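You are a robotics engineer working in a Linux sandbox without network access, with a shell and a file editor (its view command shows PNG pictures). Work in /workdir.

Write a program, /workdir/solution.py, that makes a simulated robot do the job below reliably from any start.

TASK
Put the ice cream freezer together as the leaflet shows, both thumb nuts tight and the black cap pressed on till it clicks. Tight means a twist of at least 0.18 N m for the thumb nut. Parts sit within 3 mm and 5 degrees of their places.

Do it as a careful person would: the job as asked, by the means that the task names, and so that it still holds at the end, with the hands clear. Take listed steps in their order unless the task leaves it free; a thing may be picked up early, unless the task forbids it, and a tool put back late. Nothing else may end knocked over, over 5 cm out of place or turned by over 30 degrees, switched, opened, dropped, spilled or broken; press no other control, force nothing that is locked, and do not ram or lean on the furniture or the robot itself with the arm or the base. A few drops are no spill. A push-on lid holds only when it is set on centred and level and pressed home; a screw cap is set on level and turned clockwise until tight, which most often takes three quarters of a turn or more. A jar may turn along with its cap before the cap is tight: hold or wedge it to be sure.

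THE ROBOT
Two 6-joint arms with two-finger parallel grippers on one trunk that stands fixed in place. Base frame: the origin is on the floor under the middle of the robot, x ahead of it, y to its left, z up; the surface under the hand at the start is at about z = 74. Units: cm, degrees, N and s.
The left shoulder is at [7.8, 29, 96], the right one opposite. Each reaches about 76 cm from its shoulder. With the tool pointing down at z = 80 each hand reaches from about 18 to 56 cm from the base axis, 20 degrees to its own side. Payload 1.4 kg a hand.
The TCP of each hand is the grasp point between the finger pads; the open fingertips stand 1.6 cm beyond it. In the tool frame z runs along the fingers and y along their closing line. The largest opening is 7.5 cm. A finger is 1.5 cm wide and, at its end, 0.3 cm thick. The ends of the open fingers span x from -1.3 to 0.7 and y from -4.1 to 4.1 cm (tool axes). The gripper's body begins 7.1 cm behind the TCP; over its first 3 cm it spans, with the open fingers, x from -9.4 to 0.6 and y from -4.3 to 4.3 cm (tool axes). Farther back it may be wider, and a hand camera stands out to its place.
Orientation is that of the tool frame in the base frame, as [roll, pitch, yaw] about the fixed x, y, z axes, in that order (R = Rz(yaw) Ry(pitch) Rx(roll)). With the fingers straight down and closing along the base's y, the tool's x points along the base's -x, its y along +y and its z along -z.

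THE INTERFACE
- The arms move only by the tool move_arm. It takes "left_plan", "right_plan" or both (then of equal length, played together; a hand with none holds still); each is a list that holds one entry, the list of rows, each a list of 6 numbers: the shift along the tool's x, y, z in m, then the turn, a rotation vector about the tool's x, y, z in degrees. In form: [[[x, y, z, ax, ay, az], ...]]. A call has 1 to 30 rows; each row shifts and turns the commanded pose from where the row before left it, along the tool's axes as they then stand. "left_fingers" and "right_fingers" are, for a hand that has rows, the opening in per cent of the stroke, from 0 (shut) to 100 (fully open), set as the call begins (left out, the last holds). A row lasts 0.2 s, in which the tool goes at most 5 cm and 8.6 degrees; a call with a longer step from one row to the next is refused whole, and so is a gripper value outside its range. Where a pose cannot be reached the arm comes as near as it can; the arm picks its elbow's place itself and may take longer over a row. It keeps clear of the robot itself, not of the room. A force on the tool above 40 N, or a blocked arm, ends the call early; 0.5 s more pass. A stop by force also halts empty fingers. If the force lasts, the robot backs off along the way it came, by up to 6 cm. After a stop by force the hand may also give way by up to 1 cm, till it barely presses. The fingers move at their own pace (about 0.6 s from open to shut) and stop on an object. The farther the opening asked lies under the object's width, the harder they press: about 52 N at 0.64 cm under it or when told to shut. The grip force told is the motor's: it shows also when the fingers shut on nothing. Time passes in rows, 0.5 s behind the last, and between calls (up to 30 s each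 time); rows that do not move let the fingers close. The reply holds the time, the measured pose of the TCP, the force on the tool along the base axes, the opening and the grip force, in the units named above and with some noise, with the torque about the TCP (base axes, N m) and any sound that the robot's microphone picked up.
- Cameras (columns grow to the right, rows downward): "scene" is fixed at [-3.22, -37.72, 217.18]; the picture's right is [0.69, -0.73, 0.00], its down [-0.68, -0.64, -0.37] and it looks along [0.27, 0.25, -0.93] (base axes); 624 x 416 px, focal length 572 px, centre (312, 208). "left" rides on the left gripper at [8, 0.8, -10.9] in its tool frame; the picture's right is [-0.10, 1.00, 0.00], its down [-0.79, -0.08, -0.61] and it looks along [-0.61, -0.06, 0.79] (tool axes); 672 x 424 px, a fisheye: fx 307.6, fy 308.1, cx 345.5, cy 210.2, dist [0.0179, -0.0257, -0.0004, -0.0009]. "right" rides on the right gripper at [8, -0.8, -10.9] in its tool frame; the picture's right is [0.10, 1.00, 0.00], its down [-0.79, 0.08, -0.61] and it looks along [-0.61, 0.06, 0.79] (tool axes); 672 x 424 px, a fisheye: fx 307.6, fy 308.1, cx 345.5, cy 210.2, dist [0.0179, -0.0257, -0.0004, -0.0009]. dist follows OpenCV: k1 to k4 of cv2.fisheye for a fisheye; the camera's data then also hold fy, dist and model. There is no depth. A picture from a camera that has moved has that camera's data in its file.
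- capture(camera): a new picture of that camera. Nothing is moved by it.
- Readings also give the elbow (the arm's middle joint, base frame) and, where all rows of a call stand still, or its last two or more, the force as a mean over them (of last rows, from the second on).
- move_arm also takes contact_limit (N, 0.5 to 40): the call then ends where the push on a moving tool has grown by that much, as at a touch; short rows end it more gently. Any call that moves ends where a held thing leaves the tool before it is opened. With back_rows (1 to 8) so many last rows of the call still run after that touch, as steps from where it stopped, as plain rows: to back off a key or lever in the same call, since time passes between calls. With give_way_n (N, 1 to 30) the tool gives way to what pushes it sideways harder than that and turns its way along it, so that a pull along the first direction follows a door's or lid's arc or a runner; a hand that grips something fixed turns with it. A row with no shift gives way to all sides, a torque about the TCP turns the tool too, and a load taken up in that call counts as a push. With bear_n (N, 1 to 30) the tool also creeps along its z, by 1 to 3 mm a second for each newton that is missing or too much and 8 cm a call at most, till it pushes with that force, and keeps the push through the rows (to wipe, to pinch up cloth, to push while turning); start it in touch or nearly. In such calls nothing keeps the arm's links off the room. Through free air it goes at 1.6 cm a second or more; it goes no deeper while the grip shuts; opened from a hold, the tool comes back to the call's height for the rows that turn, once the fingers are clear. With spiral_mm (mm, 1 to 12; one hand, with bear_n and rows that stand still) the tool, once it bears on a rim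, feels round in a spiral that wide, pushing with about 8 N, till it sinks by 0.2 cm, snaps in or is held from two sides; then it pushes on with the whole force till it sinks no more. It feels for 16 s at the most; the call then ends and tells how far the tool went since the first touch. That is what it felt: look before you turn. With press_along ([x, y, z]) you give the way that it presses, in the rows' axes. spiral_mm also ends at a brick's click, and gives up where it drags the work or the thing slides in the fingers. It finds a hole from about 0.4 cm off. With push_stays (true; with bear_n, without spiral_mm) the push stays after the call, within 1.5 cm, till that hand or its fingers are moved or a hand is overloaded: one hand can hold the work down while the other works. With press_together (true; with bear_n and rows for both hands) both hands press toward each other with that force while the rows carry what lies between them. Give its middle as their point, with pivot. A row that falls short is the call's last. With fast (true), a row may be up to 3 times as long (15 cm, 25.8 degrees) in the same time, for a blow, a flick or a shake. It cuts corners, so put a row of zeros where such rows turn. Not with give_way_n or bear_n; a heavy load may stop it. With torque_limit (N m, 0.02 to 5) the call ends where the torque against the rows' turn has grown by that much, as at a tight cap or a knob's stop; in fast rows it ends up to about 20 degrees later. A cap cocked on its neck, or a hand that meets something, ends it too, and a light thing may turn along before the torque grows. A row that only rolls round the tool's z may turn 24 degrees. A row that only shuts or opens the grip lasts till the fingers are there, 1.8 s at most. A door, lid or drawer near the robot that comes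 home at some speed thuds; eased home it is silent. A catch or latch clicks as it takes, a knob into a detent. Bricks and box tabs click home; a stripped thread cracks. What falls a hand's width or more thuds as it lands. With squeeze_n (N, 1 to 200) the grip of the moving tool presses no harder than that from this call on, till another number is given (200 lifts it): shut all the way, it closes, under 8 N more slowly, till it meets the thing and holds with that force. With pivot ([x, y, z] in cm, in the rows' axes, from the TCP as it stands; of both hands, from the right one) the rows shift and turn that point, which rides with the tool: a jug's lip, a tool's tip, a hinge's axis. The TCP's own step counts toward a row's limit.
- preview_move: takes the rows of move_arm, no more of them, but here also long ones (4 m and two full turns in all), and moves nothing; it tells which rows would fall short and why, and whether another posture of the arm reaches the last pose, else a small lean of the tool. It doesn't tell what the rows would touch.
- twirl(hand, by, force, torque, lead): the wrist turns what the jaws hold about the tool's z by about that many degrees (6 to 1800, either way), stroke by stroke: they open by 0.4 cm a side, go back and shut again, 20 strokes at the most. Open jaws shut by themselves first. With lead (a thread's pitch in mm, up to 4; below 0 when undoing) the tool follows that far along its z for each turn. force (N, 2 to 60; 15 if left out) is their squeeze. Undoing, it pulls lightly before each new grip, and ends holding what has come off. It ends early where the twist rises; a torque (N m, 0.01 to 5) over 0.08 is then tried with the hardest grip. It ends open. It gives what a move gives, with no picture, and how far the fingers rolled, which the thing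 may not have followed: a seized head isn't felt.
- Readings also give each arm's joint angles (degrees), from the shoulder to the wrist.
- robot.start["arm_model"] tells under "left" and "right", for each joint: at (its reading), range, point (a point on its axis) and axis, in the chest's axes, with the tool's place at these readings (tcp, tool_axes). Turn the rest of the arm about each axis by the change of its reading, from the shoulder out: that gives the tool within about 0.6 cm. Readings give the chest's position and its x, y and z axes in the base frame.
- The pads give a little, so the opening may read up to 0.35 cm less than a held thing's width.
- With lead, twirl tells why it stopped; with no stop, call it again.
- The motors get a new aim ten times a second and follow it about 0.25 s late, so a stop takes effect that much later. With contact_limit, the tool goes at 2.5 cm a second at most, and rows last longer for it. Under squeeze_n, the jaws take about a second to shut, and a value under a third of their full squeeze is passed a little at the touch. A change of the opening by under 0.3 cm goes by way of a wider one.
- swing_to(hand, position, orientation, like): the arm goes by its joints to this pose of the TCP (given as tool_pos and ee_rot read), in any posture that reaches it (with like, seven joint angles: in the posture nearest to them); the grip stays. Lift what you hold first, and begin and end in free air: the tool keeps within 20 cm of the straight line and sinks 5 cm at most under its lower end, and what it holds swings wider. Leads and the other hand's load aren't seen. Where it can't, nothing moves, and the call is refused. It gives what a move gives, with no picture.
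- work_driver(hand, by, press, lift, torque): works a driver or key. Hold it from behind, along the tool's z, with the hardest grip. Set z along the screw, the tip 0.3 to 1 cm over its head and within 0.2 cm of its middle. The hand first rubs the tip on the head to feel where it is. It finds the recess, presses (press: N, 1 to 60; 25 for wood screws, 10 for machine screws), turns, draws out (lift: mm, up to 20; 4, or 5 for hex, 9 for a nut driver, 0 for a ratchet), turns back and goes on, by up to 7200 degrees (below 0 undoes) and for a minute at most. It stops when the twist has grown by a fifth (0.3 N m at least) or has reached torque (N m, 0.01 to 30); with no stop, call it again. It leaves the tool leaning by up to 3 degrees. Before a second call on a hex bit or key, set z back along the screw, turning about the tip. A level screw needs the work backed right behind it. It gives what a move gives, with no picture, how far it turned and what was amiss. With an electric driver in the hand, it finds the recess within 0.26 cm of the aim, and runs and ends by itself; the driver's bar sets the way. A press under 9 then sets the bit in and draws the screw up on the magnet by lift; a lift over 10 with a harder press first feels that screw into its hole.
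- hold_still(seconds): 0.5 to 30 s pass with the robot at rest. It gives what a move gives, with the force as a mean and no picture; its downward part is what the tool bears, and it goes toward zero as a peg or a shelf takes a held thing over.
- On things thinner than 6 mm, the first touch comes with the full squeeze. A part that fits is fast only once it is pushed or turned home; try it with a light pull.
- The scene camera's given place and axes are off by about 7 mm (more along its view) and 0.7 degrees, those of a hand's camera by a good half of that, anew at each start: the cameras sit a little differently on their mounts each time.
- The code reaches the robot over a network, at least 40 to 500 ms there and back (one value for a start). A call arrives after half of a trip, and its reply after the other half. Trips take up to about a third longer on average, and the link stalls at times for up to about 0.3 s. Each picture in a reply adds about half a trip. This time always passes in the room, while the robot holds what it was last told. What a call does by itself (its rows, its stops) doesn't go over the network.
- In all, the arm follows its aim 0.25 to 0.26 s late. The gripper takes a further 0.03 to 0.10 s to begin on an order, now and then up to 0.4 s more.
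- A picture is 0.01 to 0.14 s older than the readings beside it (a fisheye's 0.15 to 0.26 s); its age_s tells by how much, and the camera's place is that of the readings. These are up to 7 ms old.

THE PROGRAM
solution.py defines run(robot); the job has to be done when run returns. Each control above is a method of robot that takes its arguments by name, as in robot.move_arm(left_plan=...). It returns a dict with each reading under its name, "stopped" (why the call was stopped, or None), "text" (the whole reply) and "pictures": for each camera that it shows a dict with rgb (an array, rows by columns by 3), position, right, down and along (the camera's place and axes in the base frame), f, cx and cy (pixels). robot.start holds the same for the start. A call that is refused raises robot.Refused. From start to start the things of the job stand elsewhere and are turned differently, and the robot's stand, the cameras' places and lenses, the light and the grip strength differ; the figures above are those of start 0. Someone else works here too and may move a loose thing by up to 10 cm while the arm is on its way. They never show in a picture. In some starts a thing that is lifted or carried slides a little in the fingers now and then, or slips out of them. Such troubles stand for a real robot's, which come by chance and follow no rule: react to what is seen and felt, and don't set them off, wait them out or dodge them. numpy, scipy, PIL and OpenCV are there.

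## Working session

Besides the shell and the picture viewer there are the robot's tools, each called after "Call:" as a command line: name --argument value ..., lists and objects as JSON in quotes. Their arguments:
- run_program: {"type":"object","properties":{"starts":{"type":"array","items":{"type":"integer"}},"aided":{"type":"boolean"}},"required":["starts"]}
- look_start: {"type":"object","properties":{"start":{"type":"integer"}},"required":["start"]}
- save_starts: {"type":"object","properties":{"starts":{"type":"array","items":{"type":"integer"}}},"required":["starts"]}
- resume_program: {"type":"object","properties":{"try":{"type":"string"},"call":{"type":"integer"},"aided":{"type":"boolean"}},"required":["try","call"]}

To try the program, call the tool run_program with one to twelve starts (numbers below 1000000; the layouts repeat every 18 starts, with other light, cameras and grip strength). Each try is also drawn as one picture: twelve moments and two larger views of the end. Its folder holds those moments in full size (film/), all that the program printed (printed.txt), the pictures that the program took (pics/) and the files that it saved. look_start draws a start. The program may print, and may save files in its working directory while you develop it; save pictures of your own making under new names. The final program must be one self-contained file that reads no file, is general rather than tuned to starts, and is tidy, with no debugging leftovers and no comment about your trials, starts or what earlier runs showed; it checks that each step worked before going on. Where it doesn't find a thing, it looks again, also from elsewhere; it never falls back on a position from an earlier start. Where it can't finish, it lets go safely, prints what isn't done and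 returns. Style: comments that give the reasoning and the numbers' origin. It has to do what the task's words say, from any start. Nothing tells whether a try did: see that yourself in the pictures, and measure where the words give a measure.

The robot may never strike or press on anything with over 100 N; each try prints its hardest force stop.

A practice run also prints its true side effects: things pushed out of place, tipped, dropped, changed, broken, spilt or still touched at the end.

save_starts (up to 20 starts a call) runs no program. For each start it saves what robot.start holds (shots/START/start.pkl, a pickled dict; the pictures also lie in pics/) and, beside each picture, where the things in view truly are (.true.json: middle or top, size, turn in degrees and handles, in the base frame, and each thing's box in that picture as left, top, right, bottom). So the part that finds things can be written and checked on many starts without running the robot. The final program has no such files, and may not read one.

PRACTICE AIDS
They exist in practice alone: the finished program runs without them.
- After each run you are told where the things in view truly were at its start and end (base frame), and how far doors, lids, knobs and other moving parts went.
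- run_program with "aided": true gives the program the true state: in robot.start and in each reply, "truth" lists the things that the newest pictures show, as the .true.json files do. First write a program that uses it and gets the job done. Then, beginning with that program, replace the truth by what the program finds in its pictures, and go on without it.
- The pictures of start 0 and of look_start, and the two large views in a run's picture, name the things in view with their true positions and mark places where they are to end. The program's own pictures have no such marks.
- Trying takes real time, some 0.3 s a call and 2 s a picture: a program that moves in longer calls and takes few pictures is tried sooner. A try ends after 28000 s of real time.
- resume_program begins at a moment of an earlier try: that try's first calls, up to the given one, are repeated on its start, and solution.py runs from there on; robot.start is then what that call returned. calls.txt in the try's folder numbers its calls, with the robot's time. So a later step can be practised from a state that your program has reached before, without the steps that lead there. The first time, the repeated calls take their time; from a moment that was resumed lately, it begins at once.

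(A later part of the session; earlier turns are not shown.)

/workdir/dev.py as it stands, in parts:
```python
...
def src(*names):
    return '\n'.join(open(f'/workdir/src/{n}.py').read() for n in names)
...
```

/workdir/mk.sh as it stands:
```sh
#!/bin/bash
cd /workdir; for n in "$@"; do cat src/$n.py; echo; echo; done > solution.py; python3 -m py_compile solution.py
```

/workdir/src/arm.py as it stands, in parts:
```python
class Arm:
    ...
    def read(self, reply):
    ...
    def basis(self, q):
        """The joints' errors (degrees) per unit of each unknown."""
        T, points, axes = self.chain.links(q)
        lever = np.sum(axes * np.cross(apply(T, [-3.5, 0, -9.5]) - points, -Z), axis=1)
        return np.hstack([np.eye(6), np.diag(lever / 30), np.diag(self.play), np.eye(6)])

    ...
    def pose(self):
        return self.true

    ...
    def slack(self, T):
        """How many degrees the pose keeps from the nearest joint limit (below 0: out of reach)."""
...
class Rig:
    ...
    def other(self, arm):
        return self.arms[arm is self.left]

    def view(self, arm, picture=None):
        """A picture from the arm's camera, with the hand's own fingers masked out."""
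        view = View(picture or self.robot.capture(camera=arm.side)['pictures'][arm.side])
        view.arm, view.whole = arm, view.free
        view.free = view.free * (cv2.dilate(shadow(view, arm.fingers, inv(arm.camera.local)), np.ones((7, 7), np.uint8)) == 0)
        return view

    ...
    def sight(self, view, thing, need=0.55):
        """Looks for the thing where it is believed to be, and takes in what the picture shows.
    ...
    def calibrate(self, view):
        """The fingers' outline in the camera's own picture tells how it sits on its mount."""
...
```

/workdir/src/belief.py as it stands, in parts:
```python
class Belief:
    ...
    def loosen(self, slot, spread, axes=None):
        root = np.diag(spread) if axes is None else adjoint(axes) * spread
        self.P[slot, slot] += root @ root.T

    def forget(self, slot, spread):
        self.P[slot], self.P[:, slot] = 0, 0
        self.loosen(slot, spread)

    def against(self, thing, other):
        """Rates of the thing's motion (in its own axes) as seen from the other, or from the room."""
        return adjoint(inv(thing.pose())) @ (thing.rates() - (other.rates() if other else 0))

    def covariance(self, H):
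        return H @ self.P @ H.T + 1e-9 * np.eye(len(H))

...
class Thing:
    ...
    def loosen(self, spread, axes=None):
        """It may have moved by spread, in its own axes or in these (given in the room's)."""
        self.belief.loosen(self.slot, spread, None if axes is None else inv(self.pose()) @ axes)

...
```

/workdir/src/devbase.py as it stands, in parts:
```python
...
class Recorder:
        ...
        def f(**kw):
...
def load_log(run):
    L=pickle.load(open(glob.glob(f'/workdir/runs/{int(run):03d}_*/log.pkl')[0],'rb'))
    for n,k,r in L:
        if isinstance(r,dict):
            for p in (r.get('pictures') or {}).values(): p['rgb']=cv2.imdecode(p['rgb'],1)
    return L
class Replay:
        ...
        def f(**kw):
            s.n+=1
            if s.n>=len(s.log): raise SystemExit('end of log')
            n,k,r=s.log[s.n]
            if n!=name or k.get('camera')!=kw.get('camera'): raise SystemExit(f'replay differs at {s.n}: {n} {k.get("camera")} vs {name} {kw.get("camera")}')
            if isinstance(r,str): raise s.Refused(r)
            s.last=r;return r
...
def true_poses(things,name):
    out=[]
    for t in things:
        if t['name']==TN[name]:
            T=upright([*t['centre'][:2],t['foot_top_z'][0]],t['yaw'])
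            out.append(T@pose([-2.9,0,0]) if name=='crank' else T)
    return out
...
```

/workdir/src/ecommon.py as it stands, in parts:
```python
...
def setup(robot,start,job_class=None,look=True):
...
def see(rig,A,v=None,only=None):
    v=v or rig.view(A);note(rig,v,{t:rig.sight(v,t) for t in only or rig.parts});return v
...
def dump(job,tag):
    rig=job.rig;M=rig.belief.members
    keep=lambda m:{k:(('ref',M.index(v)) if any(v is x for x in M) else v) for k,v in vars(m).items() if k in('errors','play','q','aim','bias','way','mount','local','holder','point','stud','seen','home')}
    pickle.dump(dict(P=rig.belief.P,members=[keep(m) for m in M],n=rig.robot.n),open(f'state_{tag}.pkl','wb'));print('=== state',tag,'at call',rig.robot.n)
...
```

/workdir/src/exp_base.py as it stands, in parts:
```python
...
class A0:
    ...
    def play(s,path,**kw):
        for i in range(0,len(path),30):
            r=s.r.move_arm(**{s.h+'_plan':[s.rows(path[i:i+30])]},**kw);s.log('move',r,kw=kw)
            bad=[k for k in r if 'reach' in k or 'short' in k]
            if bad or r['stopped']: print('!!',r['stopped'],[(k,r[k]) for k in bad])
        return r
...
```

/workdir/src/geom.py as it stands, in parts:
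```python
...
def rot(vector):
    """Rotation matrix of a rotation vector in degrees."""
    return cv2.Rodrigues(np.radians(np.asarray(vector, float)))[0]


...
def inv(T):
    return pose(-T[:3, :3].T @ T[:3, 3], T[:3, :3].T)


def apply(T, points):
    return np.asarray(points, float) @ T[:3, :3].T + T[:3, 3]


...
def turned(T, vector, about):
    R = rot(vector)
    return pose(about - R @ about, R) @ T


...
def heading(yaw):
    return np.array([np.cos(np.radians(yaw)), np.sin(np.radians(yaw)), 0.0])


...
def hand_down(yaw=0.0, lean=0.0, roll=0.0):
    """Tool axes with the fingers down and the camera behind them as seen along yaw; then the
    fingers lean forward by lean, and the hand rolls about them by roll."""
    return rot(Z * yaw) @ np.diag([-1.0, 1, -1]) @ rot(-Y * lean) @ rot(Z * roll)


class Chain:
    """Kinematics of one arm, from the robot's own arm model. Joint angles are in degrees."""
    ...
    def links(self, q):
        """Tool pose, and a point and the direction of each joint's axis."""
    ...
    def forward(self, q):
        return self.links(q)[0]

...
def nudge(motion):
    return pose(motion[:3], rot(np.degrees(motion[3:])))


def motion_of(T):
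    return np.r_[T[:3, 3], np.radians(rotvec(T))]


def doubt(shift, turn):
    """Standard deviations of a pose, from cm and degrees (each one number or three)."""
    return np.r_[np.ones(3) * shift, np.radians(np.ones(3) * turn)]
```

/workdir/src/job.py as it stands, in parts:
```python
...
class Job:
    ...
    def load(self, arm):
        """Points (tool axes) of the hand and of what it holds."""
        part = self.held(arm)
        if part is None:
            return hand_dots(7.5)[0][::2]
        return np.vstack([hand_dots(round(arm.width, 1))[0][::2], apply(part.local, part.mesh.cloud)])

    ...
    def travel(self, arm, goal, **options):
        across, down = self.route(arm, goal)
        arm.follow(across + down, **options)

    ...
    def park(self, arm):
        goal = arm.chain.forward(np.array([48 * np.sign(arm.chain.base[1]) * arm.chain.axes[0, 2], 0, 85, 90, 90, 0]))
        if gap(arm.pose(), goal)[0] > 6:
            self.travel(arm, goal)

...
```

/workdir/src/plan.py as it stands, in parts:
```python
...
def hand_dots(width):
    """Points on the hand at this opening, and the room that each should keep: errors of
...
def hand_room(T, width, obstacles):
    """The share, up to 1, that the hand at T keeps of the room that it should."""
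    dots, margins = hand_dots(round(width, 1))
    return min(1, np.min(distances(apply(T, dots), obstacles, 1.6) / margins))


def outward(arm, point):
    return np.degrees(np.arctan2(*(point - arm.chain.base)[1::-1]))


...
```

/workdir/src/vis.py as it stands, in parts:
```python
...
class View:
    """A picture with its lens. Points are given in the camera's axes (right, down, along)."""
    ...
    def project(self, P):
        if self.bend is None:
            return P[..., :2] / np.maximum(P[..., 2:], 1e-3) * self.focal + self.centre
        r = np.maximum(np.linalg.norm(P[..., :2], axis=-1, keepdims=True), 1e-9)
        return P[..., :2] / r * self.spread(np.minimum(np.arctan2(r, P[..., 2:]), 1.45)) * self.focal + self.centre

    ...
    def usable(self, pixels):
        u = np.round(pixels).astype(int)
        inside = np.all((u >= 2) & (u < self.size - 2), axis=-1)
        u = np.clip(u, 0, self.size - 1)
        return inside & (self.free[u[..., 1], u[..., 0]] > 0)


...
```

View /workdir/v/a.png

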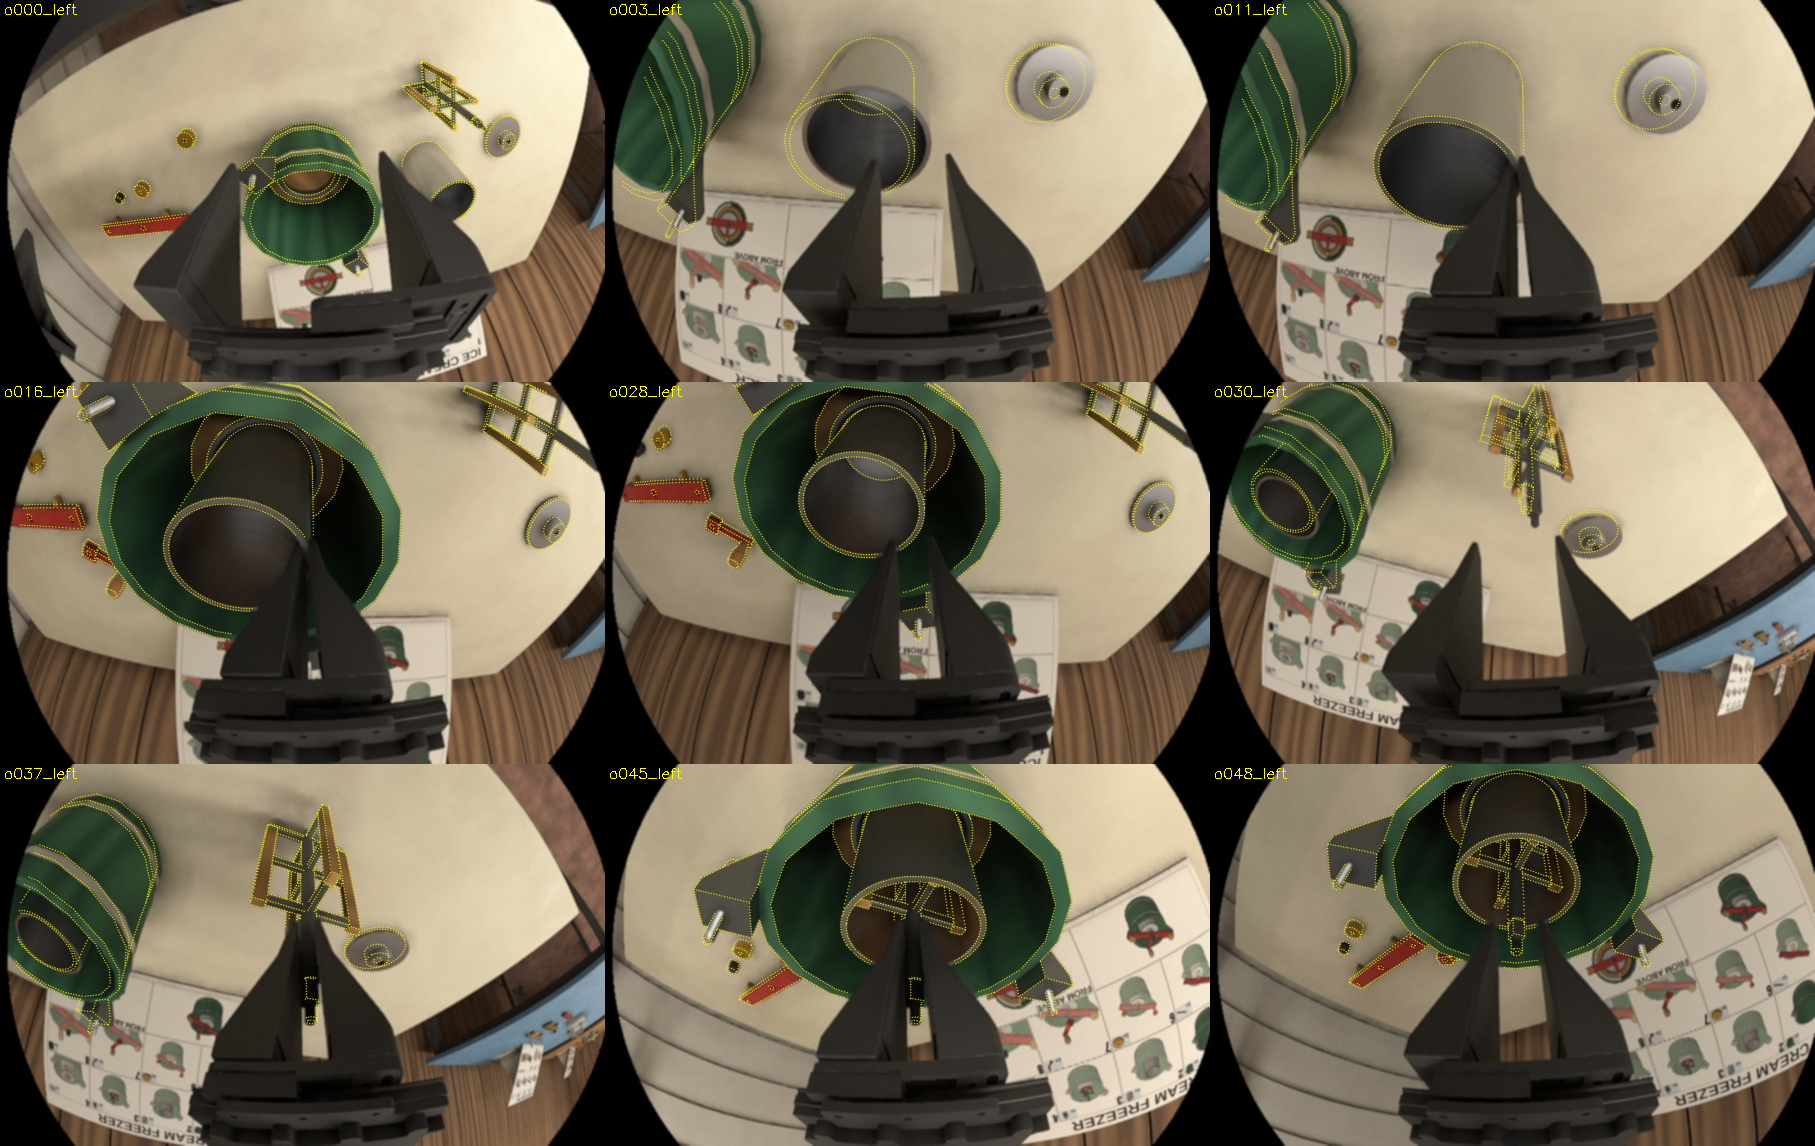

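```bash
cd /workdir && cat > t11.py <<'E'
from dev import *
exec(src('geom','vis','belief','parts','arm','plan','kinds','job','devbase','ecommon'))
os.chdir('v')
# per-picture joint errors with the things held at their true places
run=int(sys.argv[1]);start=int(sys.argv[2]);L=load_log(run)
class Fake: n=0
r=Fake();r.start=L[0][2]
job,rig,P=setup(r,start,look=False)
for p in rig.parts: rig.belief.forget(p.slot,doubt((.04,.04,.01),(.05,.05,.3)))
for A in rig.arms:
    rig.calibrate(rig.view(A,r.start['pictures'][A.side]))
for i,(n,k,rep) in enumerate(L):
    if isinstance(rep,str): continue
    if n!='capture':
        for A in rig.arms: A.read(rep)
    for side,pic in (rep.get('pictures') or {}).items():
        if side=='scene': continue
        A=rig.arms[side=='right']
        rig.belief.loosen(A.slot,np.r_[np.ones(6)*1.0,np.zeros(18)])
        v=rig.view(A,pic);th=rep.get('truth');th=th['things'] if isinstance(th,dict) else th
        use=[]
        for name,p in P.items():
            for T in true_poses(th,p.name):
                if np.linalg.norm(T[:3,3]-p.local[:3,3])<.4: use.append(p)
        fs={}
        for _ in range(2):
            for p in use:
                if p not in fs or not fs[p].good: fs[p]=rig.sight(v,p,0.6)
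        B=A.basis(A.q);sd=np.sqrt(np.diag(B@rig.belief.P[A.slot,A.slot]@B.T))
        print(i,side,'q',np.round(A.q),'err',B@A.errors,'sd',sd,'play',np.round(A.play).astype(int),''.join(p.name[0] if f.good else '' for p,f in fs.items()))
E
python3 t11.py 7 2
```

```text
0 right q [30. 14. 83. 83. 90. 29.] err [-1.22  1.11 -0.69  1.32 -2.1  -3.05] sd [0.12 0.23 0.33 0.28 0.17 0.31] play [0 0 0 0 0 0] pbclcdnnc
0 left q [27.  8. 90. 82. 90. 26.] err [ 0.95  1.72 -1.01  1.62  3.92 -2.45] sd [0.13 0.19 0.24 0.21 0.16 0.33] play [0 0 0 0 0 0] pblcdnnc
3 left q [-14.  34.  79.  56.  86.   5.] err [ 1.97  2.26 -3.07  3.35  3.27 -1.54] sd [0.07 0.21 0.33 0.3  0.18 0.29] play [ 1 -1  1  1  1  1] pc
5 left q [-13.  36.  83.  51.  86.   5.] err [ 1.77  2.27 -3.1   3.38  3.26 -1.59] sd [0.07 0.2  0.31 0.3  0.18 0.29] play [ 0 -1 -1  1  1  1] pc
11 left q [-13.  36.  81.  54.  87.   5.] err [ 1.74  2.45 -2.96  3.21  3.17 -1.63] sd [0.1  0.35 0.56 0.39 0.19 0.35] play [ 0  1  1 -1  0  1] p
13 left q [14. 30. 62. 79. 90. 30.] err [ 1.13  2.8  -3.65  3.62  3.64 -2.44] sd [0.08 0.25 0.39 0.3  0.17 0.29] play [-1  1  1 -1 -1 -1] pbcdnc
14 left q [14. 30. 62. 79. 90. 30.] err [ 1.15  2.86 -3.76  3.7   3.67 -2.42] sd [0.08 0.25 0.39 0.3  0.17 0.28] play [-1  1  1 -1 -1 -1] pbcldnc
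16 left q [13. 30. 88. 53. 90. 30.] err [ 1.31  2.74 -3.48  3.55  3.8  -2.41] sd [0.07 0.16 0.23 0.24 0.17 0.28] play [ 1  0 -1  1  1  1] pbcldn
18 left q [13. 29. 89. 52. 90. 29.] err [ 1.34  2.85 -3.45  3.53  3.8  -2.41] sd [0.07 0.16 0.23 0.23 0.17 0.28] play [ 1  1 -1  1  1  1] pbcldn
20 left q [13. 29. 89. 52. 90. 29.] err [ 1.27  2.81 -3.34  3.42  3.79 -2.34] sd [0.07 0.16 0.23 0.23 0.17 0.28] play [ 1  1 -1  1  1  1] pbcldn
22 left q [13. 29. 89. 51. 89. 29.] err [ 1.3   2.71 -3.18  3.29  3.79 -2.4 ] sd [0.07 0.15 0.22 0.23 0.17 0.28] play [ 1  1 -1  1  1  1] pbcldn
25 left q [13. 29. 91. 49. 89. 29.] err [ 1.17  2.6  -3.28  3.45  3.8  -2.41] sd [0.07 0.15 0.22 0.23 0.17 0.28] play [ 1 -1 -1  1  1  0] pbcldn
28 left q [13. 27. 86. 56. 89. 29.] err [ 1.3   2.71 -3.24  3.3   3.74 -2.43] sd [0.07 0.16 0.24 0.24 0.17 0.28] play [ 1  1  1 -1  1  0] pbcldn
30 left q [-10.  -5. 119.  47.  92.  27.] err [ 2.39  2.01 -0.98  1.55  3.45 -1.27] sd [0.11 0.17 0.18 0.2  0.19 0.32] play [ 1  1 -1  1 -1  1] pld
32 left q [-11.  -1. 128.  35.  92.  27.] err [ 2.49  2.24 -1.27  1.61  3.49 -1.1 ] sd [0.11 0.16 0.17 0.2  0.18 0.31] play [ 1 -1 -1  1 -1  1] pld
37 left q [-10.  -1. 126.  39.  94.  27.] err [ 2.09  2.1  -0.92  1.43  3.34 -1.13] sd [0.13 0.18 0.2  0.21 0.19 0.33] play [-1  1  1 -1 -1  1] pl
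39 left q [19. 23. 71. 69. 83. -9.] err [ 0.93  2.26 -2.24  2.59  3.69 -2.56] sd [0.07 0.21 0.32 0.28 0.17 0.28] play [-1 -1  1 -1  1  1] pbcnnc
41 left q [19. 23. 73. 66. 83. -9.] err [ 0.9   2.49 -2.68  2.93  3.68 -2.53] sd [0.08 0.21 0.32 0.28 0.17 0.28] play [-1  1 -1  1  1  1] pbcnnc
43 left q [19. 22. 74. 66. 83. -9.] err [ 0.95  2.45 -2.61  2.88  3.7  -2.52] sd [0.08 0.21 0.33 0.28 0.17 0.28] play [-1  1 -1  1  1  1] pbcnnc
45 left q [19. 24. 96. 41. 82. -9.] err [ 0.98  2.38 -2.59  2.65  3.59 -2.66] sd [0.06 0.16 0.24 0.26 0.16 0.28] play [-1 -1 -1  1  1  1] pbnc
48 left q [ 19.  22.  91.  48.  82. -10.] err [ 0.89  2.41 -2.43  2.56  3.66 -2.62] sd [0.07 0.17 0.25 0.26 0.17 0.28] play [-1  1  1 -1  1  1] pbcnc
50 left q [-31.  47.  77.  45.  87.   6.] err [ 1.22  2.43 -2.43  2.56  3.66 -2.65] sd [1.03 1.04 1.05 1.06 1.04 1.06] play [ 1 -1  1  1 -1 -1] 
52 left q [-31.  49.  79.  41.  87.   6.] err [ 1.22  2.43 -2.38  2.56  3.66 -2.65] sd [1.44 1.44 1.45 1.45 1.44 1.46] play [ 1 -1 -1  1 -1 -1] 
57 left q [-31.  48.  78.  44.  87.   6.] err [ 1.22  2.43 -2.43  2.56  3.66 -2.65] sd [1.75 1.75 1.76 1.76 1.75 1.77] play [ 1  1  1 -1 -1 -1] 
59 left q [19. 33. 67. 70. 87.  7.] err [ 1.05  2.78 -3.58  3.48  3.68 -2.47] sd [0.06 0.21 0.34 0.29 0.16 0.27] play [-1  1  1 -1 -1 -1] pbcnnc
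61 left q [19. 33. 67. 69. 87.  7.] err [ 0.83  2.74 -3.82  3.65  3.63 -2.61] sd [0.06 0.22 0.34 0.29 0.16 0.27] play [-1 -1 -1  1 -1  1] pbcnnc
63 left q [19. 34. 67. 68. 87.  7.] err [ 0.82  2.85 -3.93  3.71  3.71 -2.67] sd [0.06 0.22 0.34 0.29 0.16 0.27] play [-1 -1 -1  1 -1  0] pbcnnc
64 left q [19. 34. 67. 68. 87.  7.] err [ 0.82  2.85 -3.93  3.72  3.69 -2.68] sd [0.06 0.22 0.34 0.29 0.16 0.27] play [-1 -1 -1  1 -1  0] pbcnnc
66 left q [19. 31. 76. 60. 87.  7.] err [ 1.07  2.31 -3.52  3.68  3.69 -2.67] sd [0.06 0.19 0.3  0.27 0.16 0.27] play [ 0  1 -1  1  0 -1] pbcnnc
68 left q [19. 31. 76. 60. 86.  7.] err [ 1.14  2.16 -3.48  3.65  3.65 -2.55] sd [0.06 0.19 0.29 0.27 0.16 0.27] play [ 1  1 -1  1  1  0] pbcnnc
70 left q [19. 30. 77. 59. 86.  7.] err [ 1.13  2.1  -3.55  3.74  3.49 -2.52] sd [0.06 0.19 0.29 0.27 0.16 0.27] play [ 1  1 -1  1  1  0] pbcnnc
72 left q [19. 30. 77. 58. 87.  7.] err [ 1.1   2.03 -3.66  3.85  3.44 -2.63] sd [0.06 0.19 0.29 0.27 0.16 0.27] play [ 1  1 -1  1  1  0] pbcnnc
75 left q [19. 31. 78. 58. 87.  7.] err [ 1.07  1.2  -3.94  3.94  3.37 -2.62] sd [0.06 0.19 0.28 0.26 0.16 0.27] play [ 1 -1 -1  1  0  1] pbcnnc
78 left q [20. 33. 73. 62. 84.  8.] err [ 1.1   2.43 -3.58  3.58  3.5  -2.61] sd [0.06 0.2  0.31 0.28 0.16 0.27] play [-1 -1  1 -1  1 -1] pbcnnc
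```

```bash
cd /workdir && cat > t12.py <<'E'
from dev import *
exec(src('geom','vis','belief','parts','arm','plan','kinds','job','devbase','ecommon'))
os.chdir('v')
# camera poses (with information) from things held at their true places
out=[]
for run,start in eval(sys.argv[1]):
    L=load_log(run)
    class Fake: n=0
    r=Fake();r.start=L[0][2]
    job,rig,P=setup(r,start,look=False)
    for p in rig.parts: rig.belief.forget(p.slot,doubt((.04,.04,.01),(.05,.05,.3)))
    mount={}
    for A in rig.arms:
        rig.calibrate(rig.view(A,r.start['pictures'][A.side]));mount[A.side]=A.camera.local.copy(),rig.belief.P[A.camera.slot,A.camera.slot].copy(),A.mount
    for i,(n,k,rep) in enumerate(L):
        if isinstance(rep,str): continue
        if n!='capture':
            for A in rig.arms: A.read(rep)
        for side,pic in (rep.get('pictures') or {}).items():
            if side=='scene': continue
            A=rig.arms[side=='right']
            rig.belief.loosen(A.slot,np.r_[np.ones(6)*.7,np.zeros(18)])
            v=rig.view(A,pic);th=rep.get('truth');th=th['things'] if isinstance(th,dict) else th
            use=[p for p in P.values() if any(np.linalg.norm(T[:3,3]-p.local[:3,3])<.15 for T in true_poses(th,p.name))]
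            fs={}
            for _ in range(2):
                for p in use:
                    if p not in fs or not fs[p].good: fs[p]=rig.sight(v,p,0.65)
            good=[p for p in fs if fs[p].good]
            if len(good)<2 or np.abs(A.force).max()>14: continue
            S=rig.belief.covariance(rig.belief.against(A.camera,None))
            out.append(dict(run=run,i=i,side=side,q=A.q.copy(),play=A.play.copy(),C=A.camera.pose(),S=S,mount=mount[side],force=A.force,model=r.start['arm_model'][side],chest=r.start['chest position']))
pickle.dump(out,open(sys.argv[2],'wb'));print(len(out))
E
python3 t12.py "[(4,2),(5,2),(7,2)]" cams2.pkl
cat > t13.py <<'E'
from dev import *
exec(src('geom','vis','belief','parts','arm','plan','kinds','job','devbase','ecommon'))
from scipy.optimize import least_squares
D=pickle.load(open('v/'+sys.argv[1],'rb'))
for side in('left','right'):
    d=[x for x in D if x['side']==side];ch=Chain(d[0]['model'],np.array(d[0]['chest']))
    print(side,len(d),'q range',np.min([x['q'] for x in d],0),np.max([x['q'] for x in d],0))
    for x in d:
        T,pts,ax=ch.links(x['q']);x['lever']=np.sum(ax*np.cross(apply(T,[-3.5,0,-9.5])-pts,-Z),axis=1)/30
        x['W']=np.linalg.inv(np.linalg.cholesky(x['S']+np.diag(doubt(.03,.05)**2)))
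    groups=dict(off=(6,2.5),sag=(6,.4),play=(6,.15),mount=(6,1),base=(3,1),tilt=(2,1),gain=(6,2),tcp=(6,1))
    def fit(use):
        def un(p):
            o={};k=0
            for g,(n,s) in groups.items():
                if g in use:o[g]=p[k:k+n]*s;k+=n
                else:o[g]=np.zeros(n)
            return o
        def res(p):
            o=un(p);r=[]
            M=d[0]['mount'][0]@nudge(np.linalg.cholesky(d[0]['mount'][1])@o['mount'])
            B=turned(pose(o['base']),[*o['tilt'],0],ch.base)
            for x in d:
                q=x['q']+o['off']+o['sag']*x['lever']+o['play']*x['play']+o['gain']*np.radians(x['q']-ch.at)
                r.append(x['W']@motion_of(inv(x['C'])@B@ch.forward(q)@nudge(o['tcp']*doubt(.5,3))@M))
            return np.r_[np.concatenate(r),p]
        s=least_squares(res,np.zeros(sum(groups[g][0] for g in use)));o=un(s.x)
        print('  ',use,'chi2',round(2*s.cost),'of',6*len(d));print('       ',{g:o[g] for g in use})
    b=['off','sag','play','mount']
    for extra in [[],['base'],['tilt'],['gain'],['tcp'],['base','tilt'],['base','tcp'],['base','tilt','tcp','gain']]: fit(b+extra)
E
python3 t13.py cams2.pkl
```

```text
Traceback (most recent call last):
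  File "/workdir/t12.py", line 7, in <module>
    L=load_log(run)
  File "<string>", line 1114, in load_log
ValueError: too many values to unpack (expected 3)
Traceback (most recent call last):
  File "/workdir/t13.py", line 4, in <module>
    D=pickle.load(open('v/'+sys.argv[1],'rb'))
                  ~~~~^^^^^^^^^^^^^^^^^^^^^^^
FileNotFoundError: [Errno 2] No such file or directory: 'v/cams2.pkl'
```

```bash
cd /workdir && cat > src/e5.py <<'E'
def main(robot,start):
    job,rig,P=setup(robot,start);rng=np.random.default_rng(start)
    for A in rig.arms:
        job.park(rig.other(A));n=0
        sg=1 if A.side=='left' else -1
        while n<26:
            p=np.array([rng.uniform(25,62),sg*rng.uniform(-15,55),rng.uniform(92,104)])
            T=pose(p,rot(heading(rng.uniform(0,360))*rng.uniform(0,20))@hand_down(outward(A,p)+rng.uniform(-90,90),rng.uniform(-10,40)))
            if A.slack(T)<8 or apply(T,hand_dots(7.5)[0])[:,2].min()<92.5 or hand_room(T,7.5,[])<1 or apply(T,hand_dots(7.5)[0])[:,0].max()>66: continue
            C=inv(T@A.camera.local);v=View(robot.start['pictures'][A.side]);v=rig.view(A,robot.start['pictures'][A.side])
            vis=[q.name for q in rig.parts if v.usable(v.project(apply(C@q.pose(),q.mesh.middle)[None]))[0] and apply(C@q.pose(),q.mesh.middle)[2]>8]
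            if len(vis)<4 or 'pail' not in vis: continue
            try: job.travel(A,T)
            except Trouble: continue
            n+=1
            rig.belief.loosen(A.slot,np.r_[np.ones(6)*.7,np.zeros(18)])
            see(rig,A)
E
./mk.sh geom vis belief parts arm plan kinds job devbase ecommon e5
```

```text
(no output)
```

Call:
run_program --starts '[2,5]' --aided true

```text
start 2: the program ran to its end; ended at 291 s after 108 calls; force stops 0; side effects: none; picture: runs/008_start2/film.png
truly, at the start (base frame, cm): freezer pail middle [45.0, 15.7, 81.9], turned 29.0 degrees; cream canister middle [48.0, 35.3, 79.6], turned -105.0 degrees; dasher middle [34.2, 34.9, 81.9], turned -85.0 degrees; canister lid middle [45.0, 51.9, 75.2], turned -102.0 degrees; bridge middle [50.8, -18.1, 75.7], turned -92.0 degrees; crank middle [59.0, -6.1, 76.5], turned 59.0 degrees; thumb nut middle [43.0, -13.9, 74.7], turned 65.0 degrees; thumb nut middle [35.9, -1.3, 74.7], turned -130.0 degrees; crank cap middle [43.7, -20.4, 74.9], turned -126.0 degrees; bridge rest middle [50.8, -18.1, 74.6], turned -92.0 degrees
truly, at the end (base frame, cm): freezer pail middle [45.0, 15.7, 81.9], turned 29.0 degrees; cream canister middle [48.0, 35.3, 79.6], turned -105.0 degrees; dasher middle [34.2, 34.9, 81.9], turned -85.0 degrees; canister lid middle [45.0, 51.9, 75.2], turned -102.0 degrees; bridge middle [50.8, -18.1, 75.7], turned -92.0 degrees; crank middle [59.0, -6.1, 76.5], turned 59.0 degrees; thumb nut middle [43.0, -13.9, 74.7], turned 65.0 degrees; thumb nut middle [35.9, -1.3, 74.7], turned -130.0 degrees; crank cap middle [43.7, -20.4, 74.9], turned -126.0 degrees; bridge rest middle [50.8, -18.1, 74.6], turned -92.0 degrees
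nut 32:0.74/0.4, nut 27:0.78/0.7, cap 23:0.97/1.4
  see 78 right pail 327:0.88/1.1, bridge 86:0.97/0.7, crank 102:0.91/1.9, canister 57:0.78/1.6, dasher 174:0.86/1.6, nut 33:0.95/2.4, nut 41:0.79/0.9
  see 80 right pail 259:0.97/1.3, bridge 131:0.76/1.5, crank 50:0.97/0.8, canister 29:0.79/2.8, dasher!! 12:0.54/1.2, nut 29:0.83/0.4, nut 24:0.81/1.4, cap 21:0.96/1.0
  see 82 right pail 358:0.95/1.7, bridge 141:0.98/0.9, crank 79:0.86/0.8, lid 43:0.73/2.7, canister 79:0.99/1.4, dasher 343:0.86/0.9, nut 39:0.72/0.4, nut 40:0.78/0.7, cap 25:0.99/0.3
  see 84 right pail 469:0.92/0.4, lid 31:0.92/0.3, canister 74:0.93/0.5, dasher 224:0.84/0.9
  see 86 right pail 224:0.95/1.2, bridge 97:0.57/1.2, lid 14:0.92/1.1, canister 39:0.94/2.1, dasher 213:0.82/0.8, nut!! 27:0.42/2.0, nut 24:0.80/1.4, cap!! 19:0.43/2.6
  see 88 right pail 595:0.92/1.2, crank 81:0.97/2.9, lid 67:0.70/1.9, canister 87:0.91/0.8, dasher 392:0.86/0.8
  see 90 right pail 520:0.92/0.8, bridge 214:1.00/1.0, crank 90:0.90/0.4, lid 53:0.82/0.3, canister 69:0.99/0.5, dasher 51:0.80/1.1, nut 46:0.76/1.1, nut 45:0.86/1.1, cap 30:0.95/0.5
  see 92 right pail 675:0.90/0.8, bridge 161:0.98/1.7, crank 52:0.95/0.3, lid 14:0.81/1.9, canister 139:0.87/0.7, nut 36:0.71/0.6, nut 44:0.83/0.6, cap 22:0.97/0.2
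  see 94 right pail 314:0.92/1.8, bridge 148:0.96/1.1, crank 57:0.93/0.8, lid 17:0.95/1.2, canister 22:0.94/0.3, dasher 233:0.78/2.2, nut 31:0.87/0.7, nut 27:0.87/1.0, cap 23:0.98/0.5
  see 96 right pail 306:0.96/1.2, bridge 149:0.77/1.1, crank 56:0.92/0.6, canister 40:0.99/3.7, dasher 98:0.77/1.6, nut 31:0.80/0.3, nut 25:0.87/0.4, cap 23:0.98/0.8
  see 98 right pail 541:0.92/0.9, bridge 81:0.99/2.1, crank 95:0.94/1.3, lid 51:0.67/1.2, canister 82:0.84/0.6, dasher 205:0.87/1.0, nut 17:1.00/1.3
  see 100 right pail 409:0.93/0.7, bridge 42:0.99/0.9, crank 93:0.93/1.7, lid 32:0.91/1.7, canister 21:1.00/0.7, dasher 297:0.83/1.7, nut 44:0.84/1.0
  see 102 right pail 507:0.91/0.8, crank 20:0.98/0.5, canister 59:0.94/3.3, dasher 140:0.86/1.3
  see 104 right pail 274:0.92/1.4, bridge 147:0.87/1.3, crank 49:0.93/0.9, canister 42:1.00/2.7, dasher 171:0.83/1.1, nut 31:0.79/0.9, nut 25:0.81/0.3, cap 22:0.93/0.6
  see 106 right pail 260:0.93/1.6, bridge 180:0.86/1.1, crank 12:0.91/1.3, canister 45:0.91/2.5, nut 38:0.74/1.4, nut 29:0.83/1.1, cap 28:0.95/0.9
  see 108 right pail 357:0.92/1.1, bridge 222:0.96/0.8, crank 80:0.89/0.5, canister 54:0.90/1.9, dasher 276:0.89/1.0, nut 44:0.74/1.2, nut 38:0.67/0.7, cap 31:0.94/0.5

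start 5: the program ran to its end; ended at 223 s after 107 calls; force stops 0; side effects: none; picture: runs/008_start5/film.png
truly, at the start (base frame, cm): freezer pail middle [36.7, 27.0, 81.9], turned -168.0 degrees; cream canister middle [31.2, 49.9, 79.6], turned -49.0 degrees; dasher middle [59.1, 29.8, 81.9], turned -83.0 degrees; canister lid middle [60.4, 50.5, 75.2], turned -71.0 degrees; bridge middle [56.1, -7.3, 75.7], turned -66.0 degrees; crank middle [35.7, -19.4, 76.5], turned -166.0 degrees; thumb nut middle [35.4, 1.6, 74.7], turned -174.0 degrees; thumb nut middle [34.6, 6.9, 74.7], turned 133.0 degrees; crank cap middle [50.8, 11.3, 74.9], turned -147.0 degrees; bridge rest middle [56.1, -7.3, 74.6], turned -66.0 degrees
truly, at the end (base frame, cm): freezer pail middle [36.7, 27.0, 81.9], turned -168.0 degrees; cream canister middle [31.2, 49.9, 79.6], turned -49.0 degrees; dasher middle [59.1, 29.8, 81.9], turned -83.0 degrees; canister lid middle [60.4, 50.5, 75.2], turned -71.0 degrees; bridge middle [56.1, -7.3, 75.7], turned -66.0 degrees; crank middle [35.7, -19.4, 76.5], turned -166.0 degrees; thumb nut middle [35.4, 1.6, 74.7], turned -174.0 degrees; thumb nut middle [34.6, 6.9, 74.7], turned 133.0 degrees; crank cap middle [50.8, 11.3, 74.9], turned -147.0 degrees; bridge rest middle [56.1, -7.3, 74.6], turned -66.0 degrees
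68/0.5
  see 77 right pail 583:0.92/2.5, lid 41:0.66/1.5, canister 92:0.83/1.8, dasher 350:0.86/1.7, cap 25:0.99/1.2
  see 79 right pail 411:0.94/0.9, bridge 147:0.97/0.6, crank 103:0.87/0.3, lid 35:0.71/1.7, canister 15:0.95/1.6, dasher 272:0.84/0.6, nut 40:0.76/0.3, nut 37:0.74/0.6, cap 19:0.96/0.2
  see 81 right pail 352:0.91/0.7, bridge 71:0.89/1.7, lid 41:0.80/0.9, canister 52:0.81/1.2, dasher 303:0.89/0.3, nut 37:0.77/1.2, nut 33:0.89/0.7, cap 20:0.98/0.2
  see 83 right pail 436:0.95/0.8, bridge 172:1.00/0.8, crank 138:0.97/1.9, lid 17:0.84/0.7, dasher 373:0.83/1.1, nut 52:0.93/0.5, nut 51:0.84/0.6, cap 26:0.99/0.4
  see 85 right pail 476:0.94/0.9, bridge 98:0.99/1.0, lid 64:0.81/0.9, canister 62:0.98/3.0, dasher 305:0.83/0.1, cap 23:0.98/0.3
  see 87 right pail 342:0.92/1.1, bridge 177:0.97/1.4, lid 41:0.82/1.6, canister 45:0.97/2.6, dasher 270:0.90/0.9, nut 31:0.81/1.1, nut 28:0.87/0.4, cap 17:0.98/0.2
  see 89 right pail 222:0.93/0.6, bridge 219:0.98/1.5, lid 43:0.91/0.8, canister 11:0.83/1.0, dasher 322:0.84/0.5, nut 39:0.72/0.6, nut 35:0.72/0.4, cap 21:1.00/0.5
  see 91 right pail 288:0.93/0.8, bridge 159:0.99/1.0, crank 16:0.98/1.5, lid 42:0.78/0.7, canister 41:0.84/1.1, dasher 263:0.88/0.2, nut 29:0.86/0.9, nut 26:0.82/0.9, cap 16:0.99/0.3
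  see 93 right pail 319:0.93/1.6, bridge 25:0.96/1.6, lid 46:0.67/0.2, dasher 325:0.82/1.1, nut 45:0.89/0.4, nut 42:0.91/0.4, cap 24:0.97/0.2
  see 95 right pail 277:0.95/1.0, bridge 164:1.00/0.9, crank 140:0.93/0.8, lid 54:0.72/0.8, dasher 299:0.86/1.1, nut 42:0.76/0.3, nut 40:0.69/0.6, cap 21:0.98/0.3
  see 97 right pail 462:0.93/0.9, bridge 189:1.00/1.1, lid 22:0.75/0.8, canister 81:0.96/1.0, dasher 283:0.80/0.9, nut 46:0.81/0.6, cap 22:0.98/0.3
  see 99 right pail 538:0.95/0.9, bridge 120:1.00/1.1, crank 127:0.90/1.2, canister 70:0.94/1.0, dasher 41:0.75/1.1, nut 46:0.75/0.2, nut 45:0.75/0.3
  see 101 right pail 551:0.91/0.6, bridge 145:0.97/1.7, lid 43:0.76/1.3, canister 120:0.93/1.1, dasher 325:0.81/0.5, nut 17:1.00/0.6, cap 20:0.97/0.2
  see 103 right pail 457:0.96/0.6, bridge 161:0.95/1.1, crank 58:0.88/1.2, lid 10:0.92/0.8, canister 99:0.91/1.6, nut 43:0.88/0.5, nut 42:0.76/0.3, cap 21:0.97/0.6
  see 105 right pail 373:0.94/1.0, bridge 134:0.99/0.5, lid 45:0.72/1.3, dasher 56:0.78/0.4, nut 38:0.84/0.8, nut 34:0.85/0.3, cap 20:0.98/0.4
  see 107 right pail 506:0.93/0.8, bridge 148:0.96/1.7, lid 29:0.81/1.3, canister 118:0.89/0.5, dasher 325:0.81/0.3, nut 37:0.91/0.4, nut 41:0.77/0.3, cap 20:0.98/0.2
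```

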